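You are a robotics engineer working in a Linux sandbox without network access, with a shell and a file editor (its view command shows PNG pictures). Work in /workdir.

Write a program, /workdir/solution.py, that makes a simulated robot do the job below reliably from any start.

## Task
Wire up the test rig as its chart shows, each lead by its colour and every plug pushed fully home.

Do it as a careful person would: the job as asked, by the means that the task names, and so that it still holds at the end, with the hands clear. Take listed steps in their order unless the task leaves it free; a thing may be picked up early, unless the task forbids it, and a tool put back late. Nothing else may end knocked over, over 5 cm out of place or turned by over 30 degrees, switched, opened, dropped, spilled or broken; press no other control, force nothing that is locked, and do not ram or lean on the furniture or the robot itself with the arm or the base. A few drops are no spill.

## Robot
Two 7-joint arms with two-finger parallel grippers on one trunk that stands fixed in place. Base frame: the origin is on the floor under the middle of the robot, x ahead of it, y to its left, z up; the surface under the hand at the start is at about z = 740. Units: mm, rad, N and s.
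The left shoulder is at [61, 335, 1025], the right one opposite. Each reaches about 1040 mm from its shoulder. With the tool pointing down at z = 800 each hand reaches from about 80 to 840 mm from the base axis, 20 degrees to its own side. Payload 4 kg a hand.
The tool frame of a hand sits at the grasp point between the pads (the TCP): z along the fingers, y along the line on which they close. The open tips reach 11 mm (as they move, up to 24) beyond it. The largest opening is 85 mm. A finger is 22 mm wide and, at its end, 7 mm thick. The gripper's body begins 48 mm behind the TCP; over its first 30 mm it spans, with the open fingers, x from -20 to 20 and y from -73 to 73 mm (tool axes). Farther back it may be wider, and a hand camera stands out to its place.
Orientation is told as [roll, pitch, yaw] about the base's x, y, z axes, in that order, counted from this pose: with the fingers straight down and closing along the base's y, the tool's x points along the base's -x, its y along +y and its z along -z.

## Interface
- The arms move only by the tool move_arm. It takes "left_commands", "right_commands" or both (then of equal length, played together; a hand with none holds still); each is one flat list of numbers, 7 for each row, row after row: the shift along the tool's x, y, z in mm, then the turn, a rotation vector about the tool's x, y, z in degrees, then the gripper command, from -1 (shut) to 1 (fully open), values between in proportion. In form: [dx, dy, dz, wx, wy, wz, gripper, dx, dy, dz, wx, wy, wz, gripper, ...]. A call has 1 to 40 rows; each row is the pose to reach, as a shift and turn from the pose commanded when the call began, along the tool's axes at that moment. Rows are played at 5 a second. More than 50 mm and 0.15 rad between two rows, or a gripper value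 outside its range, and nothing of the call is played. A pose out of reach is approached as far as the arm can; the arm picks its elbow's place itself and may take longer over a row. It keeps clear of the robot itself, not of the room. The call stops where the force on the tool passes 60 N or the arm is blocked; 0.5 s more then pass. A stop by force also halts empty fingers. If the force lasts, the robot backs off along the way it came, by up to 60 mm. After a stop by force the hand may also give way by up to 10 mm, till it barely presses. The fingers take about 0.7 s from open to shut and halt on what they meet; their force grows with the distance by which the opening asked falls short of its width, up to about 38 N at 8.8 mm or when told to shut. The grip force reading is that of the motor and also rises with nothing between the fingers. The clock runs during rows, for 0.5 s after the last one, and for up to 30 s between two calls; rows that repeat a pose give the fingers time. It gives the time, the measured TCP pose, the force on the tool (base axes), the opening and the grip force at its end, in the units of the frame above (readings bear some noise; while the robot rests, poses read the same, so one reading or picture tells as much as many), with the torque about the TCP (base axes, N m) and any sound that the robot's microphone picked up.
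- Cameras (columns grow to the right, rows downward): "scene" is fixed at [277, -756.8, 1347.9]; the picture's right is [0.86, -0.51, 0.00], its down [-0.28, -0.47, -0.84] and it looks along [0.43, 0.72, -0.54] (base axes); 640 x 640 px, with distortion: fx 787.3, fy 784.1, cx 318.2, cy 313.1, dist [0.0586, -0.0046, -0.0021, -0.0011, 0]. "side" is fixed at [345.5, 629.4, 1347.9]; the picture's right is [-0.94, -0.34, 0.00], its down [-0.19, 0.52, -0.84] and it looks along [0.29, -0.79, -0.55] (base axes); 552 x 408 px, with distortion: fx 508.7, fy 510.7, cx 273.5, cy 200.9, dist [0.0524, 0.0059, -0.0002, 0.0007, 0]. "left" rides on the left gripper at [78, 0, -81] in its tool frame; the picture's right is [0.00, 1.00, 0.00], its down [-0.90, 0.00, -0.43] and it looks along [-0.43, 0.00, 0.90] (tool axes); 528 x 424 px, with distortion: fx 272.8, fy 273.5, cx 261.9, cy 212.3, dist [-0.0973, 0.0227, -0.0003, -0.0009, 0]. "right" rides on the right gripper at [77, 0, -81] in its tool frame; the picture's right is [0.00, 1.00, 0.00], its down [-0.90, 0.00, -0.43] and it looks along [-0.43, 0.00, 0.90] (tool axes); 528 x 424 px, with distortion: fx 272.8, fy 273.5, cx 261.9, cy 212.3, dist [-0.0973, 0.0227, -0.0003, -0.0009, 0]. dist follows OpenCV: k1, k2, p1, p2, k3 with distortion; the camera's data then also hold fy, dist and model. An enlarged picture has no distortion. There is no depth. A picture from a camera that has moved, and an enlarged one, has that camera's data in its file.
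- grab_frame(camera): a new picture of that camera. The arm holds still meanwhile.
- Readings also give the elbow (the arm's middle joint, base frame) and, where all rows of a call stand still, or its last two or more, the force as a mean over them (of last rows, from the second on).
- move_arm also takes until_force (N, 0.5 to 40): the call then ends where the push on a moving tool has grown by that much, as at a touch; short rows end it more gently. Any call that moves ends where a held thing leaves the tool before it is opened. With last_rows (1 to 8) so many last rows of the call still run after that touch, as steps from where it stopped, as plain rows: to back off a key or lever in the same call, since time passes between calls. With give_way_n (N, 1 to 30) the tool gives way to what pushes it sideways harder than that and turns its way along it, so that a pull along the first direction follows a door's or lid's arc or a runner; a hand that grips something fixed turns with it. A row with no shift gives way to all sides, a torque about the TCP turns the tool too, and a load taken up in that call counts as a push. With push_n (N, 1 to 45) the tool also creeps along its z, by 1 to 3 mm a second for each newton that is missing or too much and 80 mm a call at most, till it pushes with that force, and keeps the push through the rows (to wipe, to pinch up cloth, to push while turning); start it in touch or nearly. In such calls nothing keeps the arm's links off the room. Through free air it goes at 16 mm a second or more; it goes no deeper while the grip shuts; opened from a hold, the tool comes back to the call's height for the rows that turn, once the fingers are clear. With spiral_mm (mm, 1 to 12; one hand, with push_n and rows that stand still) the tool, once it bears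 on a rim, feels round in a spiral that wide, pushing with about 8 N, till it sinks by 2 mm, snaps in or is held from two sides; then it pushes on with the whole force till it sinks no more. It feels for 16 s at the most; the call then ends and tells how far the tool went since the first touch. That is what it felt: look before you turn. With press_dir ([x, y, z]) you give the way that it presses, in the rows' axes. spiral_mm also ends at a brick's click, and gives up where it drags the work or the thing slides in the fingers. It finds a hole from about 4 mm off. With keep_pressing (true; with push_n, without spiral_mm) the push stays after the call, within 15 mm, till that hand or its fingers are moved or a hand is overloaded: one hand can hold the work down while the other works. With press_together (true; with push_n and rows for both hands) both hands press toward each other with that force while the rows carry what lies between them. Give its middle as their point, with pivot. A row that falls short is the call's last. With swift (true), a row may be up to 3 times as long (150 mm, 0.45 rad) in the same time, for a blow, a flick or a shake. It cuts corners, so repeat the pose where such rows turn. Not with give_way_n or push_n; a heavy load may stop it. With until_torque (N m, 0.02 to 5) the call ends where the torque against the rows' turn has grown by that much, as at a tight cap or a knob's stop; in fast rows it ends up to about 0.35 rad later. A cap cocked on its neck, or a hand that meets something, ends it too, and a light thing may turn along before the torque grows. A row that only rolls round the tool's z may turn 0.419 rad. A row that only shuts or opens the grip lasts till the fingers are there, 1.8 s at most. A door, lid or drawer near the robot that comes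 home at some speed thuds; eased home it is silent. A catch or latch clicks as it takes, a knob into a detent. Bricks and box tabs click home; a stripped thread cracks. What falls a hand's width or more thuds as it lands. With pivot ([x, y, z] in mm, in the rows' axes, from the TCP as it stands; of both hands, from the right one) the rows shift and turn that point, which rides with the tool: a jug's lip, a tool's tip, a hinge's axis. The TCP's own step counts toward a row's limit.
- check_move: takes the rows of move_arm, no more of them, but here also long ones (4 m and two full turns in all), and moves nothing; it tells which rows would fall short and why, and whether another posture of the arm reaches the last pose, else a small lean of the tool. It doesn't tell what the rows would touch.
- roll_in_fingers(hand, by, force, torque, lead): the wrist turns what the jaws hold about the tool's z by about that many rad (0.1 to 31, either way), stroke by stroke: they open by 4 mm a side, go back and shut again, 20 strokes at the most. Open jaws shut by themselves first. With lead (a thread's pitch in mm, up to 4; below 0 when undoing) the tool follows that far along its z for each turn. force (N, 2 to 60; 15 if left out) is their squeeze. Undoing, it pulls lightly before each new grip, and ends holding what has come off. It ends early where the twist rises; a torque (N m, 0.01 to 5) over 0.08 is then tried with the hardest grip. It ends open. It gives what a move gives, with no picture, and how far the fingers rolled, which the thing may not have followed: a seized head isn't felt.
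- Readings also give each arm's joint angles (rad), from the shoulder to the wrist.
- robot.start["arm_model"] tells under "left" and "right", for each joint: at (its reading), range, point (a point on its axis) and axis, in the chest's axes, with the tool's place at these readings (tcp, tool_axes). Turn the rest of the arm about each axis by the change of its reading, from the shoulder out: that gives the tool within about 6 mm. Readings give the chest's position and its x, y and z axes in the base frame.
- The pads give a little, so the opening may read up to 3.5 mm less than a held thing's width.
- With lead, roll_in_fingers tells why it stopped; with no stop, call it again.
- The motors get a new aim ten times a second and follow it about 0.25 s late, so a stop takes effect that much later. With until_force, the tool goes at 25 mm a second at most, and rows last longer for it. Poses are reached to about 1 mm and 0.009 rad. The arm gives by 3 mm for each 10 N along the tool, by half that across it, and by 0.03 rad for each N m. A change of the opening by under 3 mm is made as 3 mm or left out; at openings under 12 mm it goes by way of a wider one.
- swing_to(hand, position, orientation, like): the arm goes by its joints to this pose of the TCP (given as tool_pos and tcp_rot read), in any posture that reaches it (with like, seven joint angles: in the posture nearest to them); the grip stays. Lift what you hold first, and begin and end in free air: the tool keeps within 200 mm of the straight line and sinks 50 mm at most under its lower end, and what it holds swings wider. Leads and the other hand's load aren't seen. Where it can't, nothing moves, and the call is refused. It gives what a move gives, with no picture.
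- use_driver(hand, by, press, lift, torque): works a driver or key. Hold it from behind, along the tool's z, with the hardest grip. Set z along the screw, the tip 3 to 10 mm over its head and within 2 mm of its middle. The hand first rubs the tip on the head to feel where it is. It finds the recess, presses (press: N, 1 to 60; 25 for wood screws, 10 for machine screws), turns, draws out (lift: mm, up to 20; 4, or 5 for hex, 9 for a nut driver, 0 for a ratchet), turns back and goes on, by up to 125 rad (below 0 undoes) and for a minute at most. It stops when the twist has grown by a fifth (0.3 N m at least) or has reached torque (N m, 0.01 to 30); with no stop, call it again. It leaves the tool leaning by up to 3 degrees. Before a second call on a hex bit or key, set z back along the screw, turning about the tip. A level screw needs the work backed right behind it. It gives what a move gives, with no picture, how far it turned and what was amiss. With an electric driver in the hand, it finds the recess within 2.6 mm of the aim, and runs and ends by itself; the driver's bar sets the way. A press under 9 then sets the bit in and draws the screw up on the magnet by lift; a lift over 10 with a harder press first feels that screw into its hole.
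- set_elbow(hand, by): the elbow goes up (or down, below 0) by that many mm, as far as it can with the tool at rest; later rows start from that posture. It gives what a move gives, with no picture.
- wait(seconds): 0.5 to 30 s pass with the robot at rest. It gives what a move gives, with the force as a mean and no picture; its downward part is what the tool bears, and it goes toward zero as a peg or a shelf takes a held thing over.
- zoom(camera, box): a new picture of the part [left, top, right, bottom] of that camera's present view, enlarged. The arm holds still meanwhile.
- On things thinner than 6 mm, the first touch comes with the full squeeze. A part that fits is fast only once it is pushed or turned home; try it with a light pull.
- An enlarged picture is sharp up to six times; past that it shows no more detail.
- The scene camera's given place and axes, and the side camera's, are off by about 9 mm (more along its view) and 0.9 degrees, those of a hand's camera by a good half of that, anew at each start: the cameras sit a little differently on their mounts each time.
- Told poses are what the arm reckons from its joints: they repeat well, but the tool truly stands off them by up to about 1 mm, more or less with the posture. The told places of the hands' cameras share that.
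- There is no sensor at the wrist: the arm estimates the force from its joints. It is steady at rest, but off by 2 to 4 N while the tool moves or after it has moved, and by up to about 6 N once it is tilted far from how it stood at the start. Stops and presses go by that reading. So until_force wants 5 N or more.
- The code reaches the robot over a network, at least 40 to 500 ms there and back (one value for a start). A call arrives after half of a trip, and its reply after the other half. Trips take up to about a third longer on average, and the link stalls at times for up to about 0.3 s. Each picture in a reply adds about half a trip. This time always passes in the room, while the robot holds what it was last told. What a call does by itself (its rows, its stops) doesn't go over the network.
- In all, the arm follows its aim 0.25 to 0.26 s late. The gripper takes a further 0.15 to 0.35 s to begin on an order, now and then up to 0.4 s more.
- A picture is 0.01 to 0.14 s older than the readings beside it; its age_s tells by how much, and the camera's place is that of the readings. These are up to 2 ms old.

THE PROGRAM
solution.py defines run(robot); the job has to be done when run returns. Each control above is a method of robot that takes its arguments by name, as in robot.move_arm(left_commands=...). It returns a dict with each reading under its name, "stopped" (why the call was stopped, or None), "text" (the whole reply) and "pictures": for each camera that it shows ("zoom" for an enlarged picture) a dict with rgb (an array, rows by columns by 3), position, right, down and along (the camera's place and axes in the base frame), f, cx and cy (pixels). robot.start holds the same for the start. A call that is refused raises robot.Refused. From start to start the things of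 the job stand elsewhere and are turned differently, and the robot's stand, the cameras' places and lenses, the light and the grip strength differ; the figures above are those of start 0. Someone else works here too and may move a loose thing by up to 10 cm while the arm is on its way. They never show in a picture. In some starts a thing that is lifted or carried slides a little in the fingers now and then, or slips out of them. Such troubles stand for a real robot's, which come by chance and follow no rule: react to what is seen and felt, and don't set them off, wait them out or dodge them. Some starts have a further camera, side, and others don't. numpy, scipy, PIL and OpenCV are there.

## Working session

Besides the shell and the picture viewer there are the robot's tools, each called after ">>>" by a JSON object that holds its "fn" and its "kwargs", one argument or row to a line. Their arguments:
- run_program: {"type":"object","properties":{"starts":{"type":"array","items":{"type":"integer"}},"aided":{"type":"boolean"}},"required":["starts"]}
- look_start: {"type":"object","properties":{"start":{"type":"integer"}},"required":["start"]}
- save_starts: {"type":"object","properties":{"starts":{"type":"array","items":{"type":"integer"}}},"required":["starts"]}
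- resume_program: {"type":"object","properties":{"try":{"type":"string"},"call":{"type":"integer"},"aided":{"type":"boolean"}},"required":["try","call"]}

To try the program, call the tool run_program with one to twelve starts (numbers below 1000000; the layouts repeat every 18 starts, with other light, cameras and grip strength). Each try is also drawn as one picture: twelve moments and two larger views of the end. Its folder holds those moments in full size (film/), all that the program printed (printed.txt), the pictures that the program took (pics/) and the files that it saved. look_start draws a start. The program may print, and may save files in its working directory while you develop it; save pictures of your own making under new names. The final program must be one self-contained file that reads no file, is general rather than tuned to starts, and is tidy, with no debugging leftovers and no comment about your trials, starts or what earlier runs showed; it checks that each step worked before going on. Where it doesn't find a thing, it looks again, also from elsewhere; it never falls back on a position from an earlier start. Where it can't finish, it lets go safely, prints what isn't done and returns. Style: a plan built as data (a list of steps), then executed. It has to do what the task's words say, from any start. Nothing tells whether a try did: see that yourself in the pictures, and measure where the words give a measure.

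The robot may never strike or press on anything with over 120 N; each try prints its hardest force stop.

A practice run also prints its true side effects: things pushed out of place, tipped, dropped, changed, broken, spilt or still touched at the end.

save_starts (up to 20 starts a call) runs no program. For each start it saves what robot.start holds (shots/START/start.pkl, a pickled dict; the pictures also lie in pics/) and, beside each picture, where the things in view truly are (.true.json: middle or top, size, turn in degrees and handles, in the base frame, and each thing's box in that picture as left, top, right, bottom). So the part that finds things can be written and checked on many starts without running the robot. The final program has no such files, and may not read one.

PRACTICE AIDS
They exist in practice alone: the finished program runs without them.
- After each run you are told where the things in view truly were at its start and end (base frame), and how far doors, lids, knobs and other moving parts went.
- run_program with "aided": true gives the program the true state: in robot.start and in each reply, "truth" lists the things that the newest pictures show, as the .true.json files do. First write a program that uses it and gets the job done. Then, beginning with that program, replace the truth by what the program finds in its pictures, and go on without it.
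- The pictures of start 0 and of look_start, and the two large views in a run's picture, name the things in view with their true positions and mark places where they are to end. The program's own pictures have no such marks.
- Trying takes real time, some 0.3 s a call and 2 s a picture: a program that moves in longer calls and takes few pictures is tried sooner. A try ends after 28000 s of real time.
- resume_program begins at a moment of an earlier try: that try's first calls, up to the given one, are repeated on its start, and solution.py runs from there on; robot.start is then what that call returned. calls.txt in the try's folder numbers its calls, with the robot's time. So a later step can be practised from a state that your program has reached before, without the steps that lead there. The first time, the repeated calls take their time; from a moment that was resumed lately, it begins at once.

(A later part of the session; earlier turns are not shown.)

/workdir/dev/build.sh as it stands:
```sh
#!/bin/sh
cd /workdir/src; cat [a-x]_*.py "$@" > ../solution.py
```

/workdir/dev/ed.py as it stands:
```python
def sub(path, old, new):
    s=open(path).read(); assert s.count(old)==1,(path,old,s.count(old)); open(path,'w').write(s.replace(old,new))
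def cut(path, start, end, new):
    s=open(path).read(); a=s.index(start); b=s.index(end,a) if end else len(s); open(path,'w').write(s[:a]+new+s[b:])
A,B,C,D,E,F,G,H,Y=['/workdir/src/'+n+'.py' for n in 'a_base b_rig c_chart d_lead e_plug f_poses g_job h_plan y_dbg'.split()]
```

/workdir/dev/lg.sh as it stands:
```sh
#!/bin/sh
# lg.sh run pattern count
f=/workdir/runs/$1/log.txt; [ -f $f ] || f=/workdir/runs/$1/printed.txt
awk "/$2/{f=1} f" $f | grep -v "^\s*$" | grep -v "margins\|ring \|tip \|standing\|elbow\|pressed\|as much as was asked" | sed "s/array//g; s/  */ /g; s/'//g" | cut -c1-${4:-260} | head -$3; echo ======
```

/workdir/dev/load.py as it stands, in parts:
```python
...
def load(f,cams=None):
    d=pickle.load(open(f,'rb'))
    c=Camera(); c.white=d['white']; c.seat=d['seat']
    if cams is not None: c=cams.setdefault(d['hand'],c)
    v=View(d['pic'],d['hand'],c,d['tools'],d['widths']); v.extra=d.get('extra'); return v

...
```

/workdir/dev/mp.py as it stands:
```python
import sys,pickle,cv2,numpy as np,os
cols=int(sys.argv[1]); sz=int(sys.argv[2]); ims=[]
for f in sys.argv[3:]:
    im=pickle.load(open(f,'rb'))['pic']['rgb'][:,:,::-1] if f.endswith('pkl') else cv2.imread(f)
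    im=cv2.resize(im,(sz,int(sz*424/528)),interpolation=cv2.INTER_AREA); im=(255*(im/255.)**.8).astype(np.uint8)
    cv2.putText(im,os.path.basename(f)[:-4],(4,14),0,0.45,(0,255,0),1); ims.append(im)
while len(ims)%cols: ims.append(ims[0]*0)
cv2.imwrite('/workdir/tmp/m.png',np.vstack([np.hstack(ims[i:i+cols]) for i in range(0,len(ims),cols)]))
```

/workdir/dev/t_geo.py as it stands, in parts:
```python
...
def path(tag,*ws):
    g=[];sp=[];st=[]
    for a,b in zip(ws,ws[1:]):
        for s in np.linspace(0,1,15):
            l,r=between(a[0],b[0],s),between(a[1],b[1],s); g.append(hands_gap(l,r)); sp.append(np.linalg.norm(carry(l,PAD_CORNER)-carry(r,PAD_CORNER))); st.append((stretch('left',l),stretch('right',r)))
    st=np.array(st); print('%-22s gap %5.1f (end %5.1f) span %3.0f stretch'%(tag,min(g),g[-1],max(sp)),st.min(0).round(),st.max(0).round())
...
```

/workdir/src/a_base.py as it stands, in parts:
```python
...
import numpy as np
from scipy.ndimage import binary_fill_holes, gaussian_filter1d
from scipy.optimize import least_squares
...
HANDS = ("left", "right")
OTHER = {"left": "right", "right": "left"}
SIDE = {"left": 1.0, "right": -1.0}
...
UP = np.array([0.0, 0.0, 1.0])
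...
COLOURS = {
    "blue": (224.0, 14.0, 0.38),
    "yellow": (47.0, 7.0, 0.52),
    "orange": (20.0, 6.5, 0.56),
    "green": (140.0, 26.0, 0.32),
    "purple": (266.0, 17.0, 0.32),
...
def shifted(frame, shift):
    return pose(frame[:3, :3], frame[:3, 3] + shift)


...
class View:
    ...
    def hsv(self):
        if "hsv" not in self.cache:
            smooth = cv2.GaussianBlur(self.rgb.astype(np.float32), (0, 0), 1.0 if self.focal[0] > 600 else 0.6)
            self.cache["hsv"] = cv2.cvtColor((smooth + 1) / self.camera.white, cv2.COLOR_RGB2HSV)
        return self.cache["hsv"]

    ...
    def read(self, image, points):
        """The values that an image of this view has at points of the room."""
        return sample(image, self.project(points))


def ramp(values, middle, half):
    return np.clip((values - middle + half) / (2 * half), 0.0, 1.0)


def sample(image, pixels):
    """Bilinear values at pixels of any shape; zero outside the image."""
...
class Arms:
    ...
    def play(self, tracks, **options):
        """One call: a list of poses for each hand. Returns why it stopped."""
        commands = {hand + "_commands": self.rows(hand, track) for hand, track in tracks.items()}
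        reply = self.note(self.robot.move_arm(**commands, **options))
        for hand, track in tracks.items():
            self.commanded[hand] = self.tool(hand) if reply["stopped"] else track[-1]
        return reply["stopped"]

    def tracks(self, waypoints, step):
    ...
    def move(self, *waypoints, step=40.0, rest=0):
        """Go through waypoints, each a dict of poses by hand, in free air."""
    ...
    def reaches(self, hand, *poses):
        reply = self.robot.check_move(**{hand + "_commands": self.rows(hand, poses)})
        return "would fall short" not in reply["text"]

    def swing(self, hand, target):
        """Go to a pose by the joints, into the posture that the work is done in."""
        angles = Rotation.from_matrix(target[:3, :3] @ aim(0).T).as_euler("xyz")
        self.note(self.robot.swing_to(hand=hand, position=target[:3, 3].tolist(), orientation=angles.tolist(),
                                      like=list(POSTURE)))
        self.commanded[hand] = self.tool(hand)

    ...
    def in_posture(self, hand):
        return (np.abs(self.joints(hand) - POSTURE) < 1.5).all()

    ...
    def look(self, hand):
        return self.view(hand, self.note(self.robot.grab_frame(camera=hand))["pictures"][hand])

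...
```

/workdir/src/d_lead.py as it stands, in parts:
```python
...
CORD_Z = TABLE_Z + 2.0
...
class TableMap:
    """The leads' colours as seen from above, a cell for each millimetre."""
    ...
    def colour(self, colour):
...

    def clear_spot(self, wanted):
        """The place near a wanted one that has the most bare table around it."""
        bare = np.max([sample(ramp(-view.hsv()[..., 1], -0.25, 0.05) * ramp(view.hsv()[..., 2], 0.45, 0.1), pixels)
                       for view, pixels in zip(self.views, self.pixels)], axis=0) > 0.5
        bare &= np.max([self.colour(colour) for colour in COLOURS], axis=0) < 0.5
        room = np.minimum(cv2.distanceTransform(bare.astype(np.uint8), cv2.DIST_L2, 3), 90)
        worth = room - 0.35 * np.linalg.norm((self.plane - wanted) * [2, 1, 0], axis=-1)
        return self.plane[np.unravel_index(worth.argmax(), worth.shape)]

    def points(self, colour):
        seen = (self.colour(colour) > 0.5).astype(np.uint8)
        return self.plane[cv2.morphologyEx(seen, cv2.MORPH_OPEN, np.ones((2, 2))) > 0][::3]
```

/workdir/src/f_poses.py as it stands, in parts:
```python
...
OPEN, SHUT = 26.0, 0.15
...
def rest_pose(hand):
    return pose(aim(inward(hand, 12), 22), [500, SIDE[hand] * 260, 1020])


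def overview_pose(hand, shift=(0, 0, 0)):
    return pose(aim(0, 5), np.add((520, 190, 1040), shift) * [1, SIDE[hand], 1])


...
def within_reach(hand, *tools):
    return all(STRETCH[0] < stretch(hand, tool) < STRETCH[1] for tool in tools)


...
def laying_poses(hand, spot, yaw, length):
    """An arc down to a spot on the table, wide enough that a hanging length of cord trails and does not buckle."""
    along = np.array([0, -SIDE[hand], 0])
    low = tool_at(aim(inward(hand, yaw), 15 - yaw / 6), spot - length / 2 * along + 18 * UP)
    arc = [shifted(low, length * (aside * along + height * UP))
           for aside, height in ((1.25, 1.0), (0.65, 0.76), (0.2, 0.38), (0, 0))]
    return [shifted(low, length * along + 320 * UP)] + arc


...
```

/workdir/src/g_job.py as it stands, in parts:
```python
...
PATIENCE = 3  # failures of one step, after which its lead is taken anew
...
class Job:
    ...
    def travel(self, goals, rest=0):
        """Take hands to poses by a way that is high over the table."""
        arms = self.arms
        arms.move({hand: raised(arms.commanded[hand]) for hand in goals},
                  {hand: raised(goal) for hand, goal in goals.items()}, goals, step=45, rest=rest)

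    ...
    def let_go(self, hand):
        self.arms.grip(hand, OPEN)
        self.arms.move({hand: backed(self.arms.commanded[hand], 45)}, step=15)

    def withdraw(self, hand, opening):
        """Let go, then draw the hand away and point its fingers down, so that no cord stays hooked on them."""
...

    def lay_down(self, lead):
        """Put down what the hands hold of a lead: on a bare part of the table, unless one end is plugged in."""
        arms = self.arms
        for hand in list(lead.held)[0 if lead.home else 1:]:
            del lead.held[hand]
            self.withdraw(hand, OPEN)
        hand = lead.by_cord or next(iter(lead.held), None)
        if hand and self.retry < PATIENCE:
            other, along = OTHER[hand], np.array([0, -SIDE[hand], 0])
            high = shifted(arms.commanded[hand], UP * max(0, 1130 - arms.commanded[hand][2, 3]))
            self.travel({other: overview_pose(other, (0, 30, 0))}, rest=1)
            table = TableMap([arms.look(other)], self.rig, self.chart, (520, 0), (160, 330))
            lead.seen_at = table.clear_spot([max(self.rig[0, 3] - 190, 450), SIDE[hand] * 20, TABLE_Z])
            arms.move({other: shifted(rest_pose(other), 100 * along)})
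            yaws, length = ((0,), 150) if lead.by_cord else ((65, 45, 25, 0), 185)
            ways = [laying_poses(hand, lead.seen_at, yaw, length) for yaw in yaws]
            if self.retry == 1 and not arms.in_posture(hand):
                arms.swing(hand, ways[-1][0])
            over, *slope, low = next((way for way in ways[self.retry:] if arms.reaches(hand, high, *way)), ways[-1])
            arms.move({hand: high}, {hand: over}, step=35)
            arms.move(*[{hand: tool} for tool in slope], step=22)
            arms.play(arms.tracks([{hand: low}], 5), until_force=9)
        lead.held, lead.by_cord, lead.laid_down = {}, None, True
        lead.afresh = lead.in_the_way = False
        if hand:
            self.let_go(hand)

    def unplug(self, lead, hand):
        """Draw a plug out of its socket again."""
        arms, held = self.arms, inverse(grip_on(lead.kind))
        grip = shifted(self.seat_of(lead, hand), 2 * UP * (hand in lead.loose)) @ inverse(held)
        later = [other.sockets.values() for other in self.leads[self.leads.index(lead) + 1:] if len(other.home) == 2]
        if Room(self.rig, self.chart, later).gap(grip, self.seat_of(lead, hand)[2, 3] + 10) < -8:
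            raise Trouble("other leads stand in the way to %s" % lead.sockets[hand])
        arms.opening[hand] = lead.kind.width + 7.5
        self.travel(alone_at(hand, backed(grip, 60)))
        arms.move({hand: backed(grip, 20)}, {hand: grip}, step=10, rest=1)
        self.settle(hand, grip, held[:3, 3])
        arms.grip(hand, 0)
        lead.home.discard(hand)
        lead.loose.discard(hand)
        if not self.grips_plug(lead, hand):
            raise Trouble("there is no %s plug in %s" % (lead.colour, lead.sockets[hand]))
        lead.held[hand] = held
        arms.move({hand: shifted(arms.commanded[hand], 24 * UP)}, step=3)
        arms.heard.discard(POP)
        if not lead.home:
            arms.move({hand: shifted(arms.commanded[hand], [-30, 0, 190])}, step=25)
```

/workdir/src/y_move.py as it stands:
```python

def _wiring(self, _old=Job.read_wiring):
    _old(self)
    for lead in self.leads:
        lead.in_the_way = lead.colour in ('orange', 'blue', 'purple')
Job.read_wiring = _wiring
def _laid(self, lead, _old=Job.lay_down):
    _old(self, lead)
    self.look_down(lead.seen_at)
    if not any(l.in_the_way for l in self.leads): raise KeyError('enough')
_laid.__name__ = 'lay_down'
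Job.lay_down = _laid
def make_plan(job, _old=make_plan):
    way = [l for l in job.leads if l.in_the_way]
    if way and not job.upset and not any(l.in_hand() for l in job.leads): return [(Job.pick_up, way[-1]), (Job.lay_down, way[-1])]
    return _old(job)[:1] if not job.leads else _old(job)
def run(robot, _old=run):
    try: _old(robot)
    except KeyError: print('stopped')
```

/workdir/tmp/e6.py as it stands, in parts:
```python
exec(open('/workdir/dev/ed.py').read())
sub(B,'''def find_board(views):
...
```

>>> {"fn": "run_program", "kwargs": {
  "starts": [2005,2003,2010,2011]
}}

```text
start 2005: the program ran to its end; ended at 561 s after 498 calls; force stops 0; side effects: none; picture: runs/041_start2005/film.png
truly, at the start (base frame, mm): blue lead middle [752.0, -362.0, 743.0]; blue plug middle [753.0, -284.0, 745.0], turned -16.0 degrees; blue plug middle [793.0, -295.0, 745.0], turned -16.0 degrees; yellow lead middle [492.0, -306.0, 743.0]; yellow plug middle [471.0, -231.0, 745.0], turned 0.0 degrees; yellow plug middle [513.0, -231.0, 745.0], turned 1.0 degrees; orange lead middle [492.0, -378.0, 745.0]; orange plug middle [452.0, -310.0, 745.0], turned 16.0 degrees; orange plug middle [494.0, -300.0, 745.0], turned 13.0 degrees; green lead middle [639.0, 254.0, 742.0]; green plug middle [635.0, 180.0, 743.0], turned 14.0 degrees; green plug middle [675.0, 190.0, 743.0], turned 14.0 degrees; purple lead middle [410.0, 143.0, 742.0]; purple plug middle [429.0, 71.0, 743.0], turned 31.0 degrees; purple plug middle [465.0, 93.0, 743.0], turned 31.0 degrees
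truly, at the end (base frame, mm): blue lead middle [635.0, -134.0, 879.0]; blue plug middle [643.0, -95.0, 793.0], turned -10.0 degrees; blue plug middle [643.0, -184.0, 824.0], turned -49.0 degrees; yellow lead middle [619.0, -132.0, 880.0]; yellow plug middle [615.0, -184.0, 824.0], turned 15.0 degrees; yellow plug middle [615.0, -95.0, 794.0], turned 54.0 degrees; orange lead middle [590.0, -132.0, 880.0]; orange plug middle [587.0, -184.0, 824.0], turned 9.0 degrees; orange plug middle [587.0, -95.0, 794.0], turned 53.0 degrees; green lead middle [628.0, 40.0, 850.0]; green plug middle [655.0, 72.0, 808.0], turned -91.0 degrees; green plug middle [580.0, 56.0, 778.0], turned -88.0 degrees; purple lead middle [613.0, 7.0, 844.0]; purple plug middle [580.0, 26.0, 778.0], turned -89.0 degrees; purple plug middle [593.0, -41.0, 794.0], turned -90.0 degrees; motor heatsink middle [510.0, 450.0, 749.0], turned -90.0 degrees
done: all leads are plugged in as the chart shows
SETBACKS
  4
  117s laydown: the right hand fell short of its aim
  117s laydown: the hands would touch
  117s laydown: the hands would touch
  120s laydown: the right hand fell short of its aim
HOME [2, 2, 2, 2, 2] lag [ 0.7  1.4 65.8]

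start 2003: the program ran to its end; ended at 600 s after 505 calls; force stops 0; side effects: none; picture: runs/041_start2003/film.png
truly, at the start (base frame, mm): blue lead middle [850.0, -382.0, 743.0]; blue plug middle [794.0, -328.0, 745.0], turned 31.0 degrees; blue plug middle [830.0, -306.0, 745.0], turned 31.0 degrees; yellow lead middle [506.0, -247.0, 743.0]; yellow plug middle [531.0, -173.0, 745.0], turned -34.0 degrees; yellow plug middle [566.0, -196.0, 745.0], turned -33.0 degrees; orange lead middle [439.0, -256.0, 743.0]; orange plug middle [435.0, -178.0, 745.0], turned -13.0 degrees; orange plug middle [476.0, -187.0, 745.0], turned -13.0 degrees; green lead middle [655.0, 231.0, 743.0]; green plug middle [674.0, 166.0, 743.0], turned 37.0 degrees; green plug middle [704.0, 172.0, 743.0], turned 28.0 degrees; purple lead middle [613.0, 205.0, 743.0]; purple plug middle [591.0, 135.0, 743.0], turned -1.0 degrees; purple plug middle [630.0, 133.0, 744.0], turned -4.0 degrees
truly, at the end (base frame, mm): blue lead middle [688.0, -131.0, 879.0]; blue plug middle [693.0, -184.0, 824.0], turned 124.0 degrees; blue plug middle [693.0, -95.0, 793.0], turned 174.0 degrees; yellow lead middle [666.0, -131.0, 880.0]; yellow plug middle [665.0, -183.0, 824.0], turned 18.0 degrees; yellow plug middle [665.0, -95.0, 794.0], turned 57.0 degrees; orange lead middle [639.0, -132.0, 880.0]; orange plug middle [637.0, -184.0, 823.0], turned 9.0 degrees; orange plug middle [637.0, -95.0, 793.0], turned 55.0 degrees; green lead middle [675.0, 40.0, 850.0]; green plug middle [630.0, 56.0, 778.0], turned 90.0 degrees; green plug middle [705.0, 72.0, 808.0], turned 90.0 degrees; purple lead middle [665.0, 6.0, 843.0]; purple plug middle [630.0, 27.0,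 778.0], turned -89.0 degrees; purple plug middle [643.0, -41.0, 794.0], turned -90.0 degrees; motor heatsink middle [560.0, 450.0, 749.0], turned -90.0 degrees
done: all leads are plugged in as the chart shows
SETBACKS
  4
  123s laydown: the right hand fell short of its aim
  123s laydown: the hands would touch
  123s laydown: the hands would touch
  127s laydown: the right hand fell short of its aim
HOME [2, 2, 2, 2, 2] lag [ 0.8  1.2 66.1]

start 2010: the program ran to its end; ended at 155 s after 87 calls; force stops 0; side effects: none; picture: runs/041_start2010/film.png
truly, at the start (base frame, mm): blue lead middle [721.0, -309.0, 743.0]; blue plug middle [679.0, -243.0, 745.0], turned 18.0 degrees; blue plug middle [719.0, -230.0, 745.0], turned 18.0 degrees; yellow lead middle [503.0, -171.0, 743.0]; yellow plug middle [477.0, -97.0, 745.0], turned 4.0 degrees; yellow plug middle [519.0, -94.0, 745.0], turned 4.0 degrees; orange lead middle [502.0, -306.0, 743.0]; orange plug middle [505.0, -229.0, 748.0], turned -18.0 degrees; orange plug middle [547.0, -241.0, 745.0], turned -20.0 degrees; green lead middle [780.0, 302.0, 742.0]; green plug middle [756.0, 232.0, 743.0], turned -2.0 degrees; green plug middle [798.0, 231.0, 743.0], turned -2.0 degrees; purple lead middle [512.0, 300.0, 742.0]; purple plug middle [499.0, 228.0, 743.0], turned 6.0 degrees; purple plug middle [541.0, 232.0, 743.0], turned 6.0 degrees
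truly, at the end (base frame, mm): blue lead middle [462.0, -56.0, 756.0]; blue plug middle [426.0, 25.0, 753.0], turned 7.0 degrees; blue plug middle [478.0, 4.0, 753.0], turned 31.0 degrees; yellow lead middle [506.0, -162.0, 743.0]; yellow plug middle [476.0, -89.0, 745.0], turned 8.0 degrees; yellow plug middle [518.0, -84.0, 745.0], turned 7.0 degrees; orange lead middle [465.0, -54.0, 747.0]; orange plug middle [432.0, 13.0, 745.0], turned 5.0 degrees; orange plug middle [477.0, 28.0, 745.0], turned 5.0 degrees; green lead middle [780.0, 302.0, 742.0]; green plug middle [756.0, 232.0, 743.0], turned -2.0 degrees; green plug middle [798.0, 231.0, 743.0], turned -2.0 degrees; purple lead middle [420.0, 70.0, 755.0]; purple plug middle [419.0, 10.0, 745.0], turned -90.0 degrees; purple plug middle [448.0, 29.0, 746.0], turned -103.0 degrees; wiring chart middle [855.0, -32.0, 873.0], turned -92.0 degrees
stopped

start 2011: the program ran to its end; ended at 604 s after 519 calls; force stops 0; side effects: none; picture: runs/041_start2011/film.png
truly, at the start (base frame, mm): blue lead middle [804.0, -363.0, 743.0]; blue plug middle [779.0, -289.0, 745.0], turned 3.0 degrees; blue plug middle [821.0, -287.0, 745.0], turned 4.0 degrees; yellow lead middle [717.0, -407.0, 743.0]; yellow plug middle [698.0, -331.0, 745.0], turned -2.0 degrees; yellow plug middle [740.0, -333.0, 745.0], turned -1.0 degrees; orange lead middle [623.0, -260.0, 755.0]; orange plug middle [575.0, -204.0, 746.0], turned 29.0 degrees; orange plug middle [611.0, -183.0, 746.0], turned 29.0 degrees; green lead middle [797.0, 219.0, 742.0]; green plug middle [743.0, 167.0, 743.0], turned -29.0 degrees; green plug middle [780.0, 146.0, 743.0], turned -29.0 degrees; purple lead middle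 [575.0, 140.0, 742.0]; purple plug middle [583.0, 66.0, 743.0], turned 22.0 degrees; purple plug middle [620.0, 82.0, 743.0], turned 21.0 degrees
truly, at the end (base frame, mm): blue lead middle [738.0, -133.0, 880.0]; blue plug middle [743.0, -95.0, 794.0], turned -15.0 degrees; blue plug middle [743.0, -184.0, 824.0], turned -53.0 degrees; yellow lead middle [715.0, -132.0, 880.0]; yellow plug middle [715.0, -184.0, 824.0], turned 10.0 degrees; yellow plug middle [715.0, -95.0, 794.0], turned 60.0 degrees; orange lead middle [670.0, -134.0, 877.0]; orange plug middle [687.0, -184.0, 823.0], turned 18.0 degrees; orange plug middle [687.0, -95.0, 794.0], turned 75.0 degrees; green lead middle [728.0, 40.0, 850.0]; green plug middle [755.0, 72.0, 808.0], turned -91.0 degrees; green plug middle [680.0, 56.0, 778.0], turned -89.0 degrees; purple lead middle [713.0, 7.0, 844.0]; purple plug middle [680.0, 26.0, 778.0], turned -89.0 degrees; purple plug middle [693.0, -41.0, 794.0], turned -90.0 degrees; motor heatsink middle [610.0, 450.0, 749.0], turned -90.0 degrees
done: all leads are plugged in as the chart shows
SETBACKS
  4
  131s laydown: the right hand fell short of its aim
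  131s laydown: the hands would touch
  131s laydown: the hands would touch
  134s laydown: the right hand fell short of its aim
HOME [2, 2, 2, 2, 2] lag [ 0.8  1.3 89.2]
```

```bash
cd /workdir; for s in 2005 2003 2011; do sh dev/lg.sh 041_start$s "pick_up blue" 24 300; done; cat > dev/mk.py <<'EOF'
import sys,pickle,cv2,os
for i,f in enumerate(sys.argv[1:]):
    d=pickle.load(open(f,'rb')); cv2.imwrite('tmp/k_%02d_%s_%s.png'%(i,f.split('/')[1][-4:],os.path.basename(f)[:14]), d['pic']['rgb'][...,::-1])
EOF
rm -f tmp/k_*; python3 dev/mk.py $(ls runs/041_*/*laydown*.pkl); python3 dev/mp.py 6 320 tmp/k_*.png
```

```text
[92 s c62 p20] pick_up blue [] w 22.9 23.2
 line 291 z [742. 742. 742. 742. 742. 742. 742. 742. 742. 742.] grips [(0, r, -18, 2), (5, r, -18, 2), (6, r, -35, 8)]
 cord shift [ 1.5 -2. 0. ] at [ 739.6 -391.4 742. ]
 grip right 0 -> 3.6 corner [ 735.2 -408.6 739.9]
[109 s c72 p22] lay_down blue [] w 22.9 3.2
 ! c76 [right hand out of reach, approached as far as the arm can: row 14 (row 14: joint 4 at its end (1 is at the shoulder); short by 32.0 mm and 0.017 rad)]
 MOVE the right hand fell short of its aim lay_down 1722 [(right, ([-25.7, 60.4, -4.3]), 779, ([ 0.9, 1. , -1.2, 0. , 1.4, 1.9, 2.3]))]
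setback: the right hand fell short of its aim
[117 s c77 p23] take_stock [] w 22.9 3.2
[117 s c77 p23] lay_down blue [] w 22.9 3.2
 MOVE the hands would touch travel 1230 [(left, ([ 20.1, -140.1, 19.2]), 552, ([-1.1, 1. , -2. , 1.9, 1.2, 1.5, 2.4]))]
setback: the hands would touch
[117 s c77 p23] take_stock [] w 22.9 3.2
[117 s c77 p23] lay_down blue [] w 22.9 3.2
 MOVE the hands would touch travel 1230 [(left, ([ 20.1, -140.1, 19.2]), 552, ([-1.1, 1. , -2. , 1.9, 1.2, 1.5, 2.4]))]
setback: the hands would touch
[117 s c77 p23] take_stock [] w 22.9 3.2
[117 s c77 p23] lay_down blue [] w 22.9 3.2
 ! c78 [heard: thud]
 grip right 26.0 -> 26.5 corner [ 506.4 192.2 1084.2]
 ! c79 [right hand out of reach, approached as far as the arm can: row 1 (row 1: joint 4 at its end (1 is at the shoulder); short by 7.0 mm and 0.0 rad)]
 MOVE the right hand fell short of its aim let_go 1447 [(right, ([-9.6, 0.2, 35.5]), 755, ([ 1. , 1. , -1.2, 0. , 1.4, 1.9, 2.3]))]
setback: the right hand fell short of its aim
[120 s c80 p23] take_stock [] w 22.9 26.5
======
[94 s c61 p20] pick_up blue [] w 22.7 22.7
 line 283 z [742. 742. 742. 742. 742. 742. 742. 742. 742. 742.] grips [(0, r, 28, 2), (6, r, 11, 8), (12, r, -8, 14)]
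 cord shift [ 0.5 -1. 0. ] at [ 860.8 -413. 742. ]
 grip right 0 -> 2.8 corner [ 860.1 -429.7 740.5]
[114 s c71 p22] lay_down blue [] w 22.7 3.1
 ! c75 [right hand out of reach, approached as far as the arm can: row 15 (row 15: joint 4 at its end (1 is at the shoulder); short by 31.0 mm and 0.017 rad)]
 MOVE the right hand fell short of its aim lay_down 1722 [(right, ([-29.6, 58.9, -4.4]), 778, ([ 1. , 1. , -1.2, 0.1, 1.4, 1.9, 2.2]))]
setback: the right hand fell short of its aim
[123 s c76 p23] take_stock [] w 22.7 3.1
[123 s c76 p23] lay_down blue [] w 22.7 3.1
 MOVE the hands would touch travel 1230 [(left, ([ 19.2, -139.7, 21.1]), 552, ([-1. , 1. , -2. , 1.9, 1.2, 1.5, 2.4]))]
setback: the hands would touch
[123 s c76 p23] take_stock [] w 22.7 3.1
[123 s c76 p23] lay_down blue [] w 22.7 3.1
 MOVE the hands would touch travel 1230 [(left, ([ 19.2, -139.7, 21.1]), 552, ([-1. , 1. , -2. , 1.9, 1.2, 1.5, 2.4]))]
setback: the hands would touch
[123 s c76 p23] take_stock [] w 22.7 3.1
[123 s c76 p23] lay_down blue [] w 22.7 3.1
 ! c77 [heard: thud, thud]
 grip right 26.0 -> 26.0 corner [ 496.4 200.6 1084.2]
 ! c78 [right hand out of reach, approached as far as the arm can: row 1 (row 1: joint 4 at its end (1 is at the shoulder); short by 7.0 mm and 0.0 rad)]
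 MOVE the right hand fell short of its aim let_go 1447 [(right, ([-9.3, -0. , 36. ]), 754, ([ 1. , 1. , -1.2, 0. , 1.4, 1.9, 2.3]))]
setback: the right hand fell short of its aim
[127 s c79 p23] take_stock [] w 22.7 26.0
======
[106 s c65 p22] pick_up blue [] w 23.6 23.1
 line 290 z [742. 742. 742. 742. 742. 742. 742. 742. 742. 742.] grips [(0, r, 1, 3), (5, r, 1, 3), (6, r, -16, 9)]
 cord shift [ 0.5 -1. 0. ] at [ 805.5 -397.5 742. ]
 grip right 0 -> 3.2 corner [ 805.8 -414.5 741.9]
[123 s c75 p24] lay_down blue [] w 23.6 3.2
 ! c79 [right hand out of reach, approached as far as the arm can: row 13 (row 13: joint 4 at its end (1 is at the shoulder); short by 20.0 mm and 0.017 rad)]
 MOVE the right hand fell short of its aim lay_down 1722 [(right, ([-35.5, 81.6, -6.7]), 793, ([ 0.9, 1. , -1.1, 0. , 1.3, 1.9, 2.3]))]
setback: the right hand fell short of its aim
[131 s c80 p25] take_stock [] w 23.6 3.2
[131 s c80 p25] lay_down blue [] w 23.6 3.2
 MOVE the hands would touch travel 1230 [(left, ([ 20.4, -139.6, 19.9]), 552, ([-1.1, 1. , -2. , 1.9, 1.2, 1.5, 2.4]))]
setback: the hands would touch
[131 s c80 p25] take_stock [] w 23.6 3.2
[131 s c80 p25] lay_down blue [] w 23.6 3.2
 MOVE the hands would touch travel 1230 [(left, ([ 20.4, -139.6, 19.9]), 552, ([-1.1, 1. , -2. , 1.9, 1.2, 1.5, 2.4]))]
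setback: the hands would touch
[131 s c80 p25] take_stock [] w 23.6 3.2
[131 s c80 p25] lay_down blue [] w 23.6 3.2
 ! c81 [heard: thud]
 grip right 26.0 -> 26.0 corner [ 537.6 177.1 1086.5]
 ! c82 [right hand out of reach, approached as far as the arm can: row 2 (row 2: joint 4 at its end (1 is at the shoulder); short by 16.0 mm and 0.0 rad)]
 MOVE the right hand fell short of its aim let_go 1447 [(right, ([-7.8, 0.8, 30.3]), 753, ([ 0.9, 1. , -1.1, 0. , 1.3, 1.9, 2.3]))]
setback: the right hand fell short of its aim
[134 s c83 p25] take_stock [] w 23.6 26.0
======
```

View /workdir/tmp/m.png

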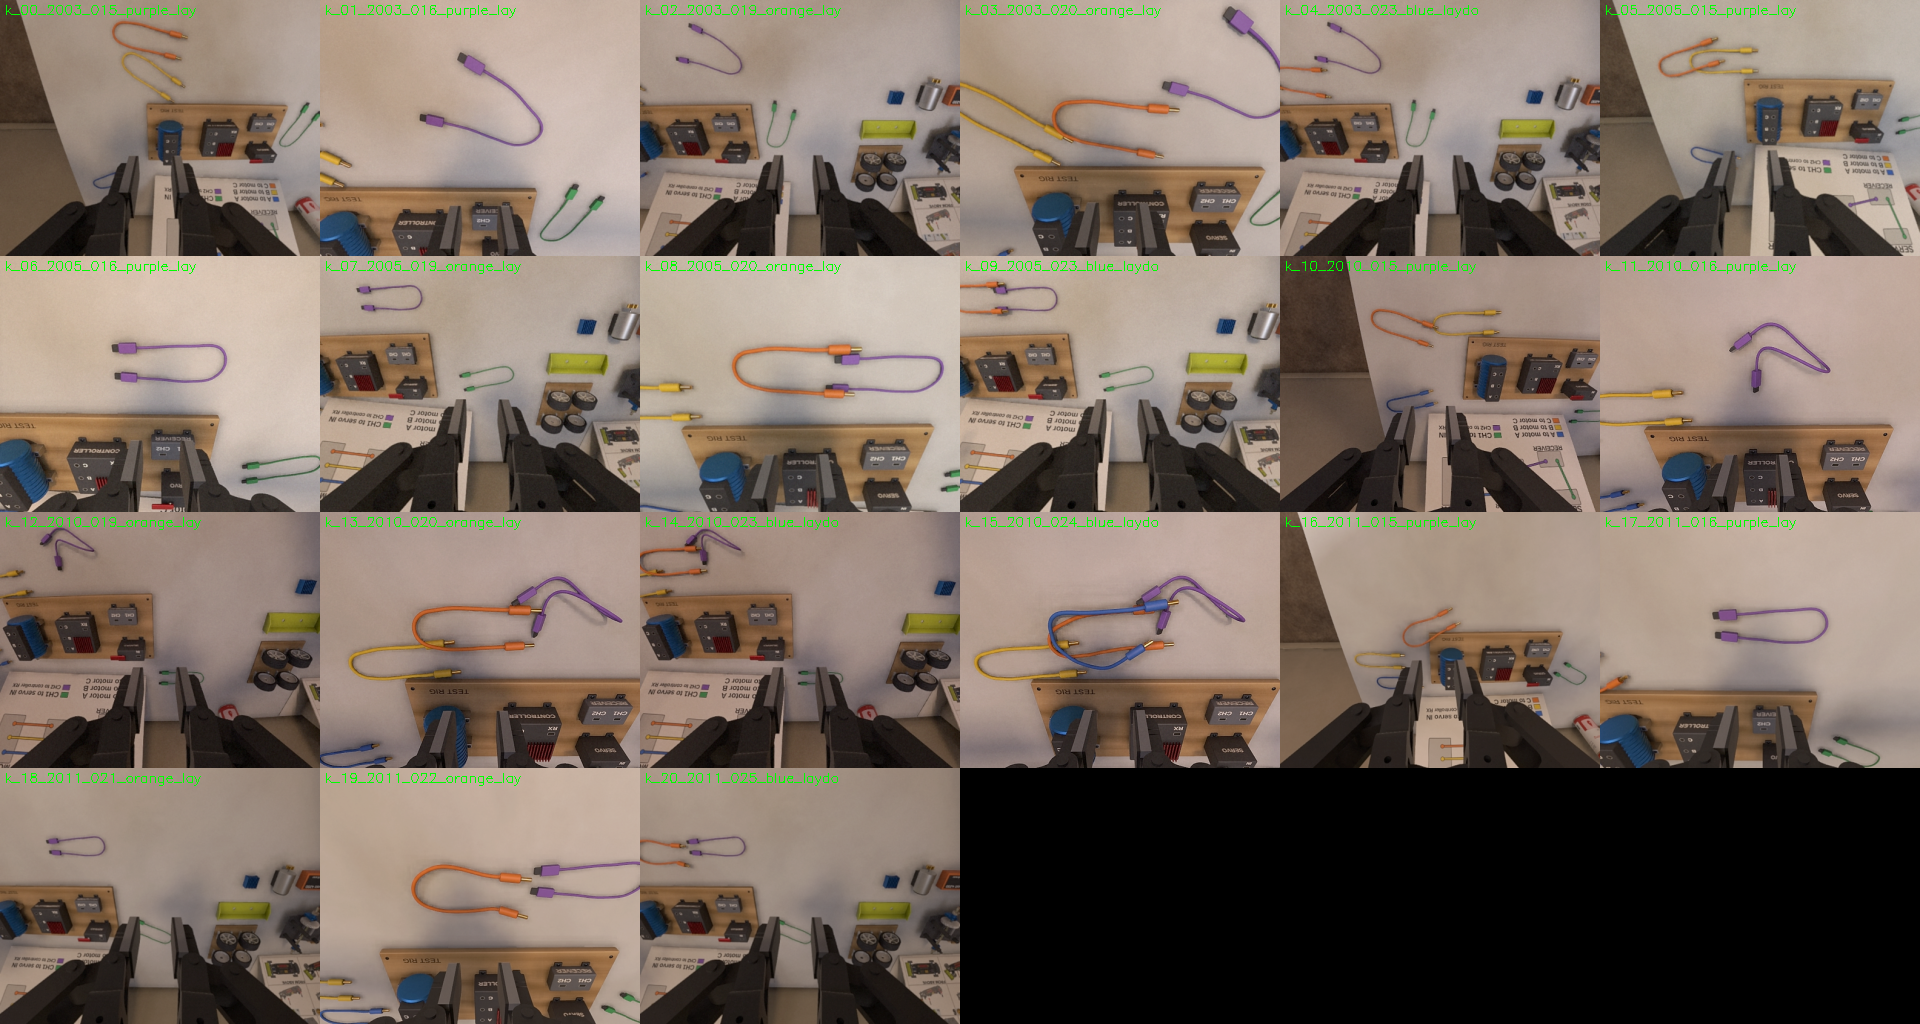

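```bash
cd /workdir; python3 - <<'EOF'
exec(open('/workdir/dev/ed.py').read())
cut(D,'    def clear_spot(self, wanted):','    def points(self, colour):','''    def clear_spots(self, wanted):
        """Places near a wanted one, first those with the most bare table around them, above all to the sides."""
        bare = np.max([sample(ramp(-view.hsv()[..., 1], -0.25, 0.05) * ramp(view.hsv()[..., 2], 0.45, 0.1), pixels)
                       for view, pixels in zip(self.views, self.pixels)], axis=0) > 0.5
        bare &= np.max([self.colour(colour) for colour in COLOURS], axis=0) < 0.5
        room = np.minimum(distance_transform_edt(bare, sampling=(1.5, 0.8)), 100)[::8, ::8].ravel()
        places = self.plane[::8, ::8].reshape(-1, 3)
        return places[np.argsort(0.25 * np.linalg.norm((places - wanted) * [2, 1, 0], axis=-1) - room)]

''')
sub(A,'import binary_fill_holes, gaussian_filter1d','import binary_fill_holes, distance_transform_edt, gaussian_filter1d')
sub(F,'length * along + 320 * UP','length * along + 300 * UP')
cut(G,'''    def lay_down(self, lead):''','''    def unplug(self''','''    def choose_spot(self, hand, length):
        """Look for a bare part of the table on which a hand can lay a hanging length of cord."""
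        self.travel({eye: overview_pose(eye, (-40, 30, 90 * (eye == hand))) for eye in HANDS}, rest=1)
        table = TableMap([self.arms.look(eye) for eye in HANDS], self.rig, self.chart, (520, 0), (160, 330))
        wanted = np.array([max(self.rig[0, 3] - 190, 450), SIDE[hand] * 20, CORD_Z])
        return next((spot for spot in table.clear_spots(wanted)
                     if within_reach(hand, *laying_poses(hand, spot, 0, length))), wanted)

    def lay_down(self, lead):
        """Put down what the hands hold of a lead: on a bare part of the table, unless one end is plugged in."""
        arms = self.arms
        for hand in list(lead.held)[0 if lead.home else 1:]:
            del lead.held[hand]
            self.withdraw(hand, OPEN)
        hand = lead.by_cord or next(iter(lead.held), None)
        if hand and self.retry < PATIENCE:
            arms.move({hand: shifted(arms.commanded[hand], UP * max(0, 1130 - arms.commanded[hand][2, 3]))})
            if self.retry == 1 and not arms.in_posture(hand):
                arms.swing(hand, overview_pose(hand, (-40, 30, 90)))
            yaws, length = ((0,), 150) if lead.by_cord else ((65, 45, 25, 0)[self.retry:], 185)
            lead.seen_at, other = self.choose_spot(hand, length), OTHER[hand]
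            ways = [laying_poses(hand, lead.seen_at, yaw, length) for yaw in yaws]
            over, *slope, low = next((way for way in ways if arms.reaches(hand, *way)), ways[-1])
            arms.move({hand: over, other: shifted(rest_pose(other), [0, SIDE[other] * 100, 0])}, step=35)
            arms.move(*[{hand: tool} for tool in slope], step=22)
            arms.play(arms.tracks([{hand: low}], 5), until_force=9)
        lead.held, lead.by_cord, lead.laid_down = {}, None, True
        lead.afresh = lead.in_the_way = False
        if hand:
            self.let_go(hand)

''')
EOF
sed -n '/^def laying_poses/,/^def watch_poses/p' src/f_poses.py; sh dev/build.sh y_dbg.py y_move.py
```

```text
def laying_poses(hand, spot, yaw, length):
    """An arc down to a spot on the table, wide enough that a hanging length of cord trails and does not buckle."""
    along = np.array([0, -SIDE[hand], 0])
    low = tool_at(aim(inward(hand, yaw), 15 - yaw / 6), spot - length / 2 * along + 18 * UP)
    arc = [shifted(low, length * (aside * along + height * UP))
           for aside, height in ((1.25, 1.0), (0.65, 0.76), (0.2, 0.38), (0, 0))]
    return [shifted(low, length * along + 300 * UP)] + arc


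def watch_poses(hand, point, room, other):
```

>>> {"fn": "run_program", "kwargs": {
  "starts": [2005,2003,2010,2011]
}}

```text
start 2005: the program ran to its end; ended at 133 s after 94 calls; force stops 0; side effects: none; picture: runs/042_start2005/film.png
truly, at the start (base frame, mm): blue lead middle [752.0, -362.0, 743.0]; blue plug middle [753.0, -284.0, 745.0], turned -16.0 degrees; blue plug middle [793.0, -295.0, 745.0], turned -16.0 degrees; yellow lead middle [492.0, -306.0, 743.0]; yellow plug middle [471.0, -231.0, 745.0], turned 0.0 degrees; yellow plug middle [513.0, -231.0, 745.0], turned 1.0 degrees; orange lead middle [492.0, -378.0, 745.0]; orange plug middle [452.0, -310.0, 745.0], turned 16.0 degrees; orange plug middle [494.0, -300.0, 745.0], turned 13.0 degrees; green lead middle [639.0, 254.0, 742.0]; green plug middle [635.0, 180.0, 743.0], turned 14.0 degrees; green plug middle [675.0, 190.0, 743.0], turned 14.0 degrees; purple lead middle [410.0, 143.0, 742.0]; purple plug middle [429.0, 71.0, 743.0], turned 31.0 degrees; purple plug middle [465.0, 93.0, 743.0], turned 31.0 degrees
truly, at the end (base frame, mm): blue lead middle [356.0, -23.0, 743.0]; blue plug middle [327.0, 50.0, 745.0], turned 7.0 degrees; blue plug middle [365.0, 53.0, 745.0], turned 11.0 degrees; yellow lead middle [492.0, -308.0, 743.0]; yellow plug middle [471.0, -231.0, 745.0], turned 1.0 degrees; yellow plug middle [514.0, -233.0, 745.0], turned 1.0 degrees; orange lead middle [396.0, -180.0, 743.0]; orange plug middle [350.0, -109.0, 745.0], turned 15.0 degrees; orange plug middle [426.0, -104.0, 745.0], turned -2.0 degrees; green lead middle [639.0, 254.0, 742.0]; green plug middle [635.0, 180.0, 743.0], turned 14.0 degrees; green plug middle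 [675.0, 190.0, 743.0], turned 14.0 degrees; purple lead middle [450.0, 50.0, 742.0]; purple plug middle [435.0, -21.0, 743.0], turned 3.0 degrees; purple plug middle [467.0, -20.0, 743.0], turned -3.0 degrees; wiring chart middle [824.0, -22.0, 873.0], turned -96.0 degrees
stopped

start 2003: the program ran to its end; ended at 135 s after 93 calls; force stops 0; side effects: none; picture: runs/042_start2003/film.png
truly, at the start (base frame, mm): blue lead middle [850.0, -382.0, 743.0]; blue plug middle [794.0, -328.0, 745.0], turned 31.0 degrees; blue plug middle [830.0, -306.0, 745.0], turned 31.0 degrees; yellow lead middle [506.0, -247.0, 743.0]; yellow plug middle [531.0, -173.0, 745.0], turned -34.0 degrees; yellow plug middle [566.0, -196.0, 745.0], turned -33.0 degrees; orange lead middle [439.0, -256.0, 743.0]; orange plug middle [435.0, -178.0, 745.0], turned -13.0 degrees; orange plug middle [476.0, -187.0, 745.0], turned -13.0 degrees; green lead middle [655.0, 231.0, 743.0]; green plug middle [674.0, 166.0, 743.0], turned 37.0 degrees; green plug middle [704.0, 172.0, 743.0], turned 28.0 degrees; purple lead middle [613.0, 205.0, 743.0]; purple plug middle [591.0, 135.0, 743.0], turned -1.0 degrees; purple plug middle [630.0, 133.0, 744.0], turned -4.0 degrees
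truly, at the end (base frame, mm): blue lead middle [526.0, -95.0, 743.0]; blue plug middle [491.0, -26.0, 745.0], turned 11.0 degrees; blue plug middle [525.0, -17.0, 745.0], turned 15.0 degrees; yellow lead middle [507.0, -249.0, 743.0]; yellow plug middle [529.0, -174.0, 745.0], turned -33.0 degrees; yellow plug middle [566.0, -196.0, 745.0], turned -33.0 degrees; orange lead middle [435.0, -179.0, 743.0]; orange plug middle [417.0, -102.0, 745.0], turned -3.0 degrees; orange plug middle [464.0, -105.0, 745.0], turned -5.0 degrees; green lead middle [669.0, 158.0, 742.0]; green plug middle [630.0, 225.0, 743.0], turned -129.0 degrees; green plug middle [585.0, 156.0, 743.0], turned -101.0 degrees; purple lead middle [469.0, 52.0, 744.0]; purple plug middle [423.0, 9.0, 746.0], turned -2.0 degrees; purple plug middle [470.0, -34.0, 743.0], turned -12.0 degrees; wiring chart middle [929.0, -24.0, 873.0], turned -94.0 degrees
stopped

start 2010: the program ran to its end; ended at 158 s after 92 calls; force stops 0; side effects: none; picture: runs/042_start2010/film.png
truly, at the start (base frame, mm): blue lead middle [721.0, -309.0, 743.0]; blue plug middle [679.0, -243.0, 745.0], turned 18.0 degrees; blue plug middle [719.0, -230.0, 745.0], turned 18.0 degrees; yellow lead middle [503.0, -171.0, 743.0]; yellow plug middle [477.0, -97.0, 745.0], turned 4.0 degrees; yellow plug middle [519.0, -94.0, 745.0], turned 4.0 degrees; orange lead middle [502.0, -306.0, 743.0]; orange plug middle [505.0, -229.0, 748.0], turned -18.0 degrees; orange plug middle [547.0, -241.0, 745.0], turned -20.0 degrees; green lead middle [780.0, 302.0, 742.0]; green plug middle [756.0, 232.0, 743.0], turned -2.0 degrees; green plug middle [798.0, 231.0, 743.0], turned -2.0 degrees;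 purple lead middle [512.0, 300.0, 742.0]; purple plug middle [499.0, 228.0, 743.0], turned 6.0 degrees; purple plug middle [541.0, 232.0, 743.0], turned 6.0 degrees
truly, at the end (base frame, mm): blue lead middle [342.0, -72.0, 745.0]; blue plug middle [274.0, -122.0, 745.0], turned -38.0 degrees; blue plug middle [343.0, -154.0, 745.0], turned -17.0 degrees; yellow lead middle [503.0, -171.0, 743.0]; yellow plug middle [477.0, -97.0, 745.0], turned 4.0 degrees; yellow plug middle [519.0, -95.0, 745.0], turned 4.0 degrees; orange lead middle [411.0, -165.0, 743.0]; orange plug middle [391.0, -87.0, 745.0], turned -3.0 degrees; orange plug middle [447.0, -94.0, 745.0], turned -7.0 degrees; green lead middle [780.0, 302.0, 742.0]; green plug middle [756.0, 232.0, 743.0], turned -2.0 degrees; green plug middle [798.0, 231.0, 743.0], turned -2.0 degrees; purple lead middle [451.0, 67.0, 742.0]; purple plug middle [431.0, -4.0, 743.0], turned 0.0 degrees; purple plug middle [473.0, -4.0, 743.0], turned -1.0 degrees
stopped

start 2011: the program ran to its end; ended at 143 s after 95 calls; force stops 0; side effects: none; picture: runs/042_start2011/film.png
truly, at the start (base frame, mm): blue lead middle [804.0, -363.0, 743.0]; blue plug middle [779.0, -289.0, 745.0], turned 3.0 degrees; blue plug middle [821.0, -287.0, 745.0], turned 4.0 degrees; yellow lead middle [717.0, -407.0, 743.0]; yellow plug middle [698.0, -331.0, 745.0], turned -2.0 degrees; yellow plug middle [740.0, -333.0, 745.0], turned -1.0 degrees; orange lead middle [623.0, -260.0, 755.0]; orange plug middle [575.0, -204.0, 746.0], turned 29.0 degrees; orange plug middle [611.0, -183.0, 746.0], turned 29.0 degrees; green lead middle [797.0, 219.0, 742.0]; green plug middle [743.0, 167.0,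 743.0], turned -29.0 degrees; green plug middle [780.0, 146.0, 743.0], turned -29.0 degrees; purple lead middle [575.0, 140.0, 742.0]; purple plug middle [583.0, 66.0, 743.0], turned 22.0 degrees; purple plug middle [620.0, 82.0, 743.0], turned 21.0 degrees
truly, at the end (base frame, mm): blue lead middle [429.0, 49.0, 743.0]; blue plug middle [391.0, 119.0, 745.0], turned 14.0 degrees; blue plug middle [438.0, 125.0, 745.0], turned 12.0 degrees; yellow lead middle [717.0, -407.0, 743.0]; yellow plug middle [698.0, -331.0, 745.0], turned -2.0 degrees; yellow plug middle [740.0, -333.0, 745.0], turned -1.0 degrees; orange lead middle [474.0, -139.0, 745.0]; orange plug middle [455.0, -64.0, 747.0], turned -1.0 degrees; orange plug middle [505.0, -66.0, 751.0], turned 2.0 degrees; green lead middle [797.0, 219.0, 742.0]; green plug middle [743.0, 167.0, 743.0], turned -29.0 degrees; green plug middle [780.0, 146.0, 743.0], turned -29.0 degrees; purple lead middle [531.0, 51.0, 742.0]; purple plug middle [519.0, -19.0, 743.0], turned 6.0 degrees; purple plug middle [541.0, -20.0, 743.0], turned -7.0 degrees; motor heatsink middle [610.0, 450.0, 749.0], turned -90.0 degrees
stopped
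```

```bash
cd /workdir; rm -f tmp/k_*; python3 dev/mk.py $(for d in runs/042_*; do ls $d/*laydown*.pkl | awk 'NR%3==0'; done); python3 dev/mp.py 6 320 tmp/k_*.png
```

```text
(no output)
```

View /workdir/tmp/m.png

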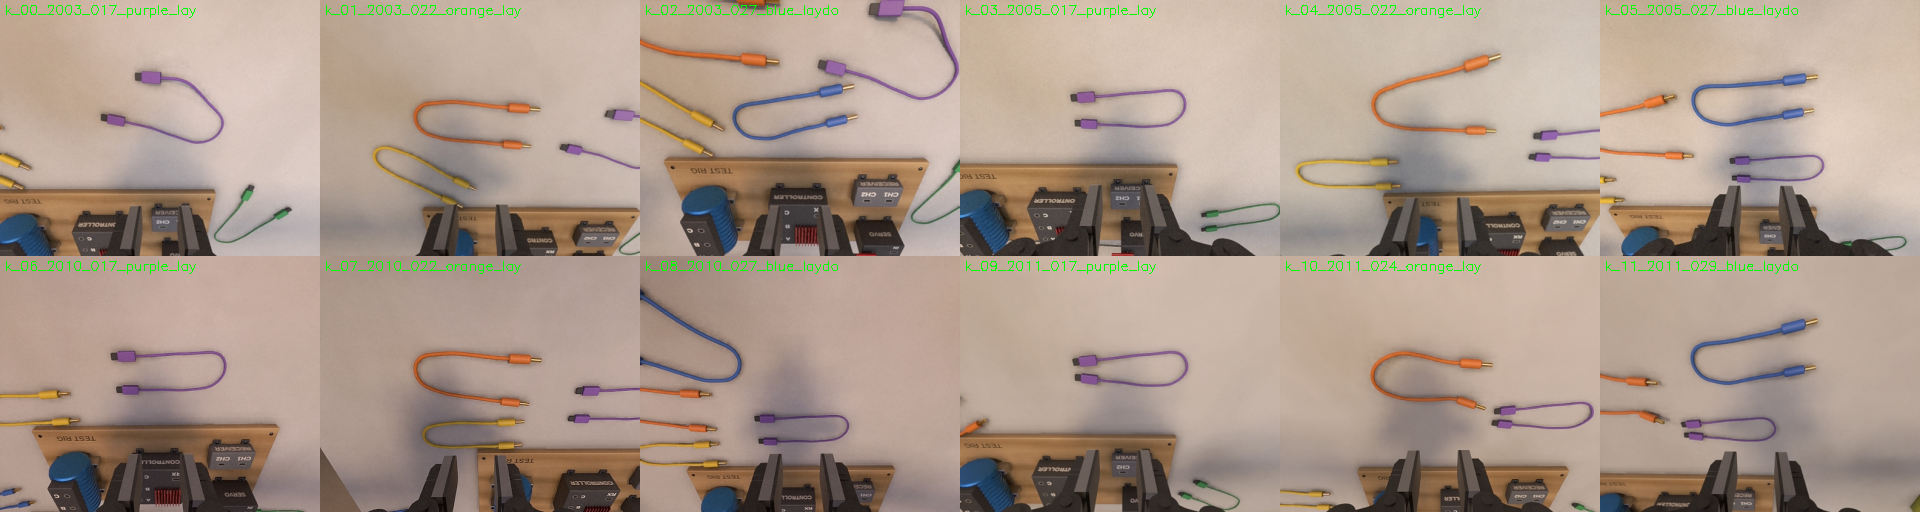

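```bash
cd /workdir; python3 - <<'EOF'
exec(open('/workdir/dev/ed.py').read())
sub(G,'(520, 0), (160, 330))','(535, 0), (145, 330))')
EOF
sh dev/build.sh y_dbg.py
```

```text
(no output)
```

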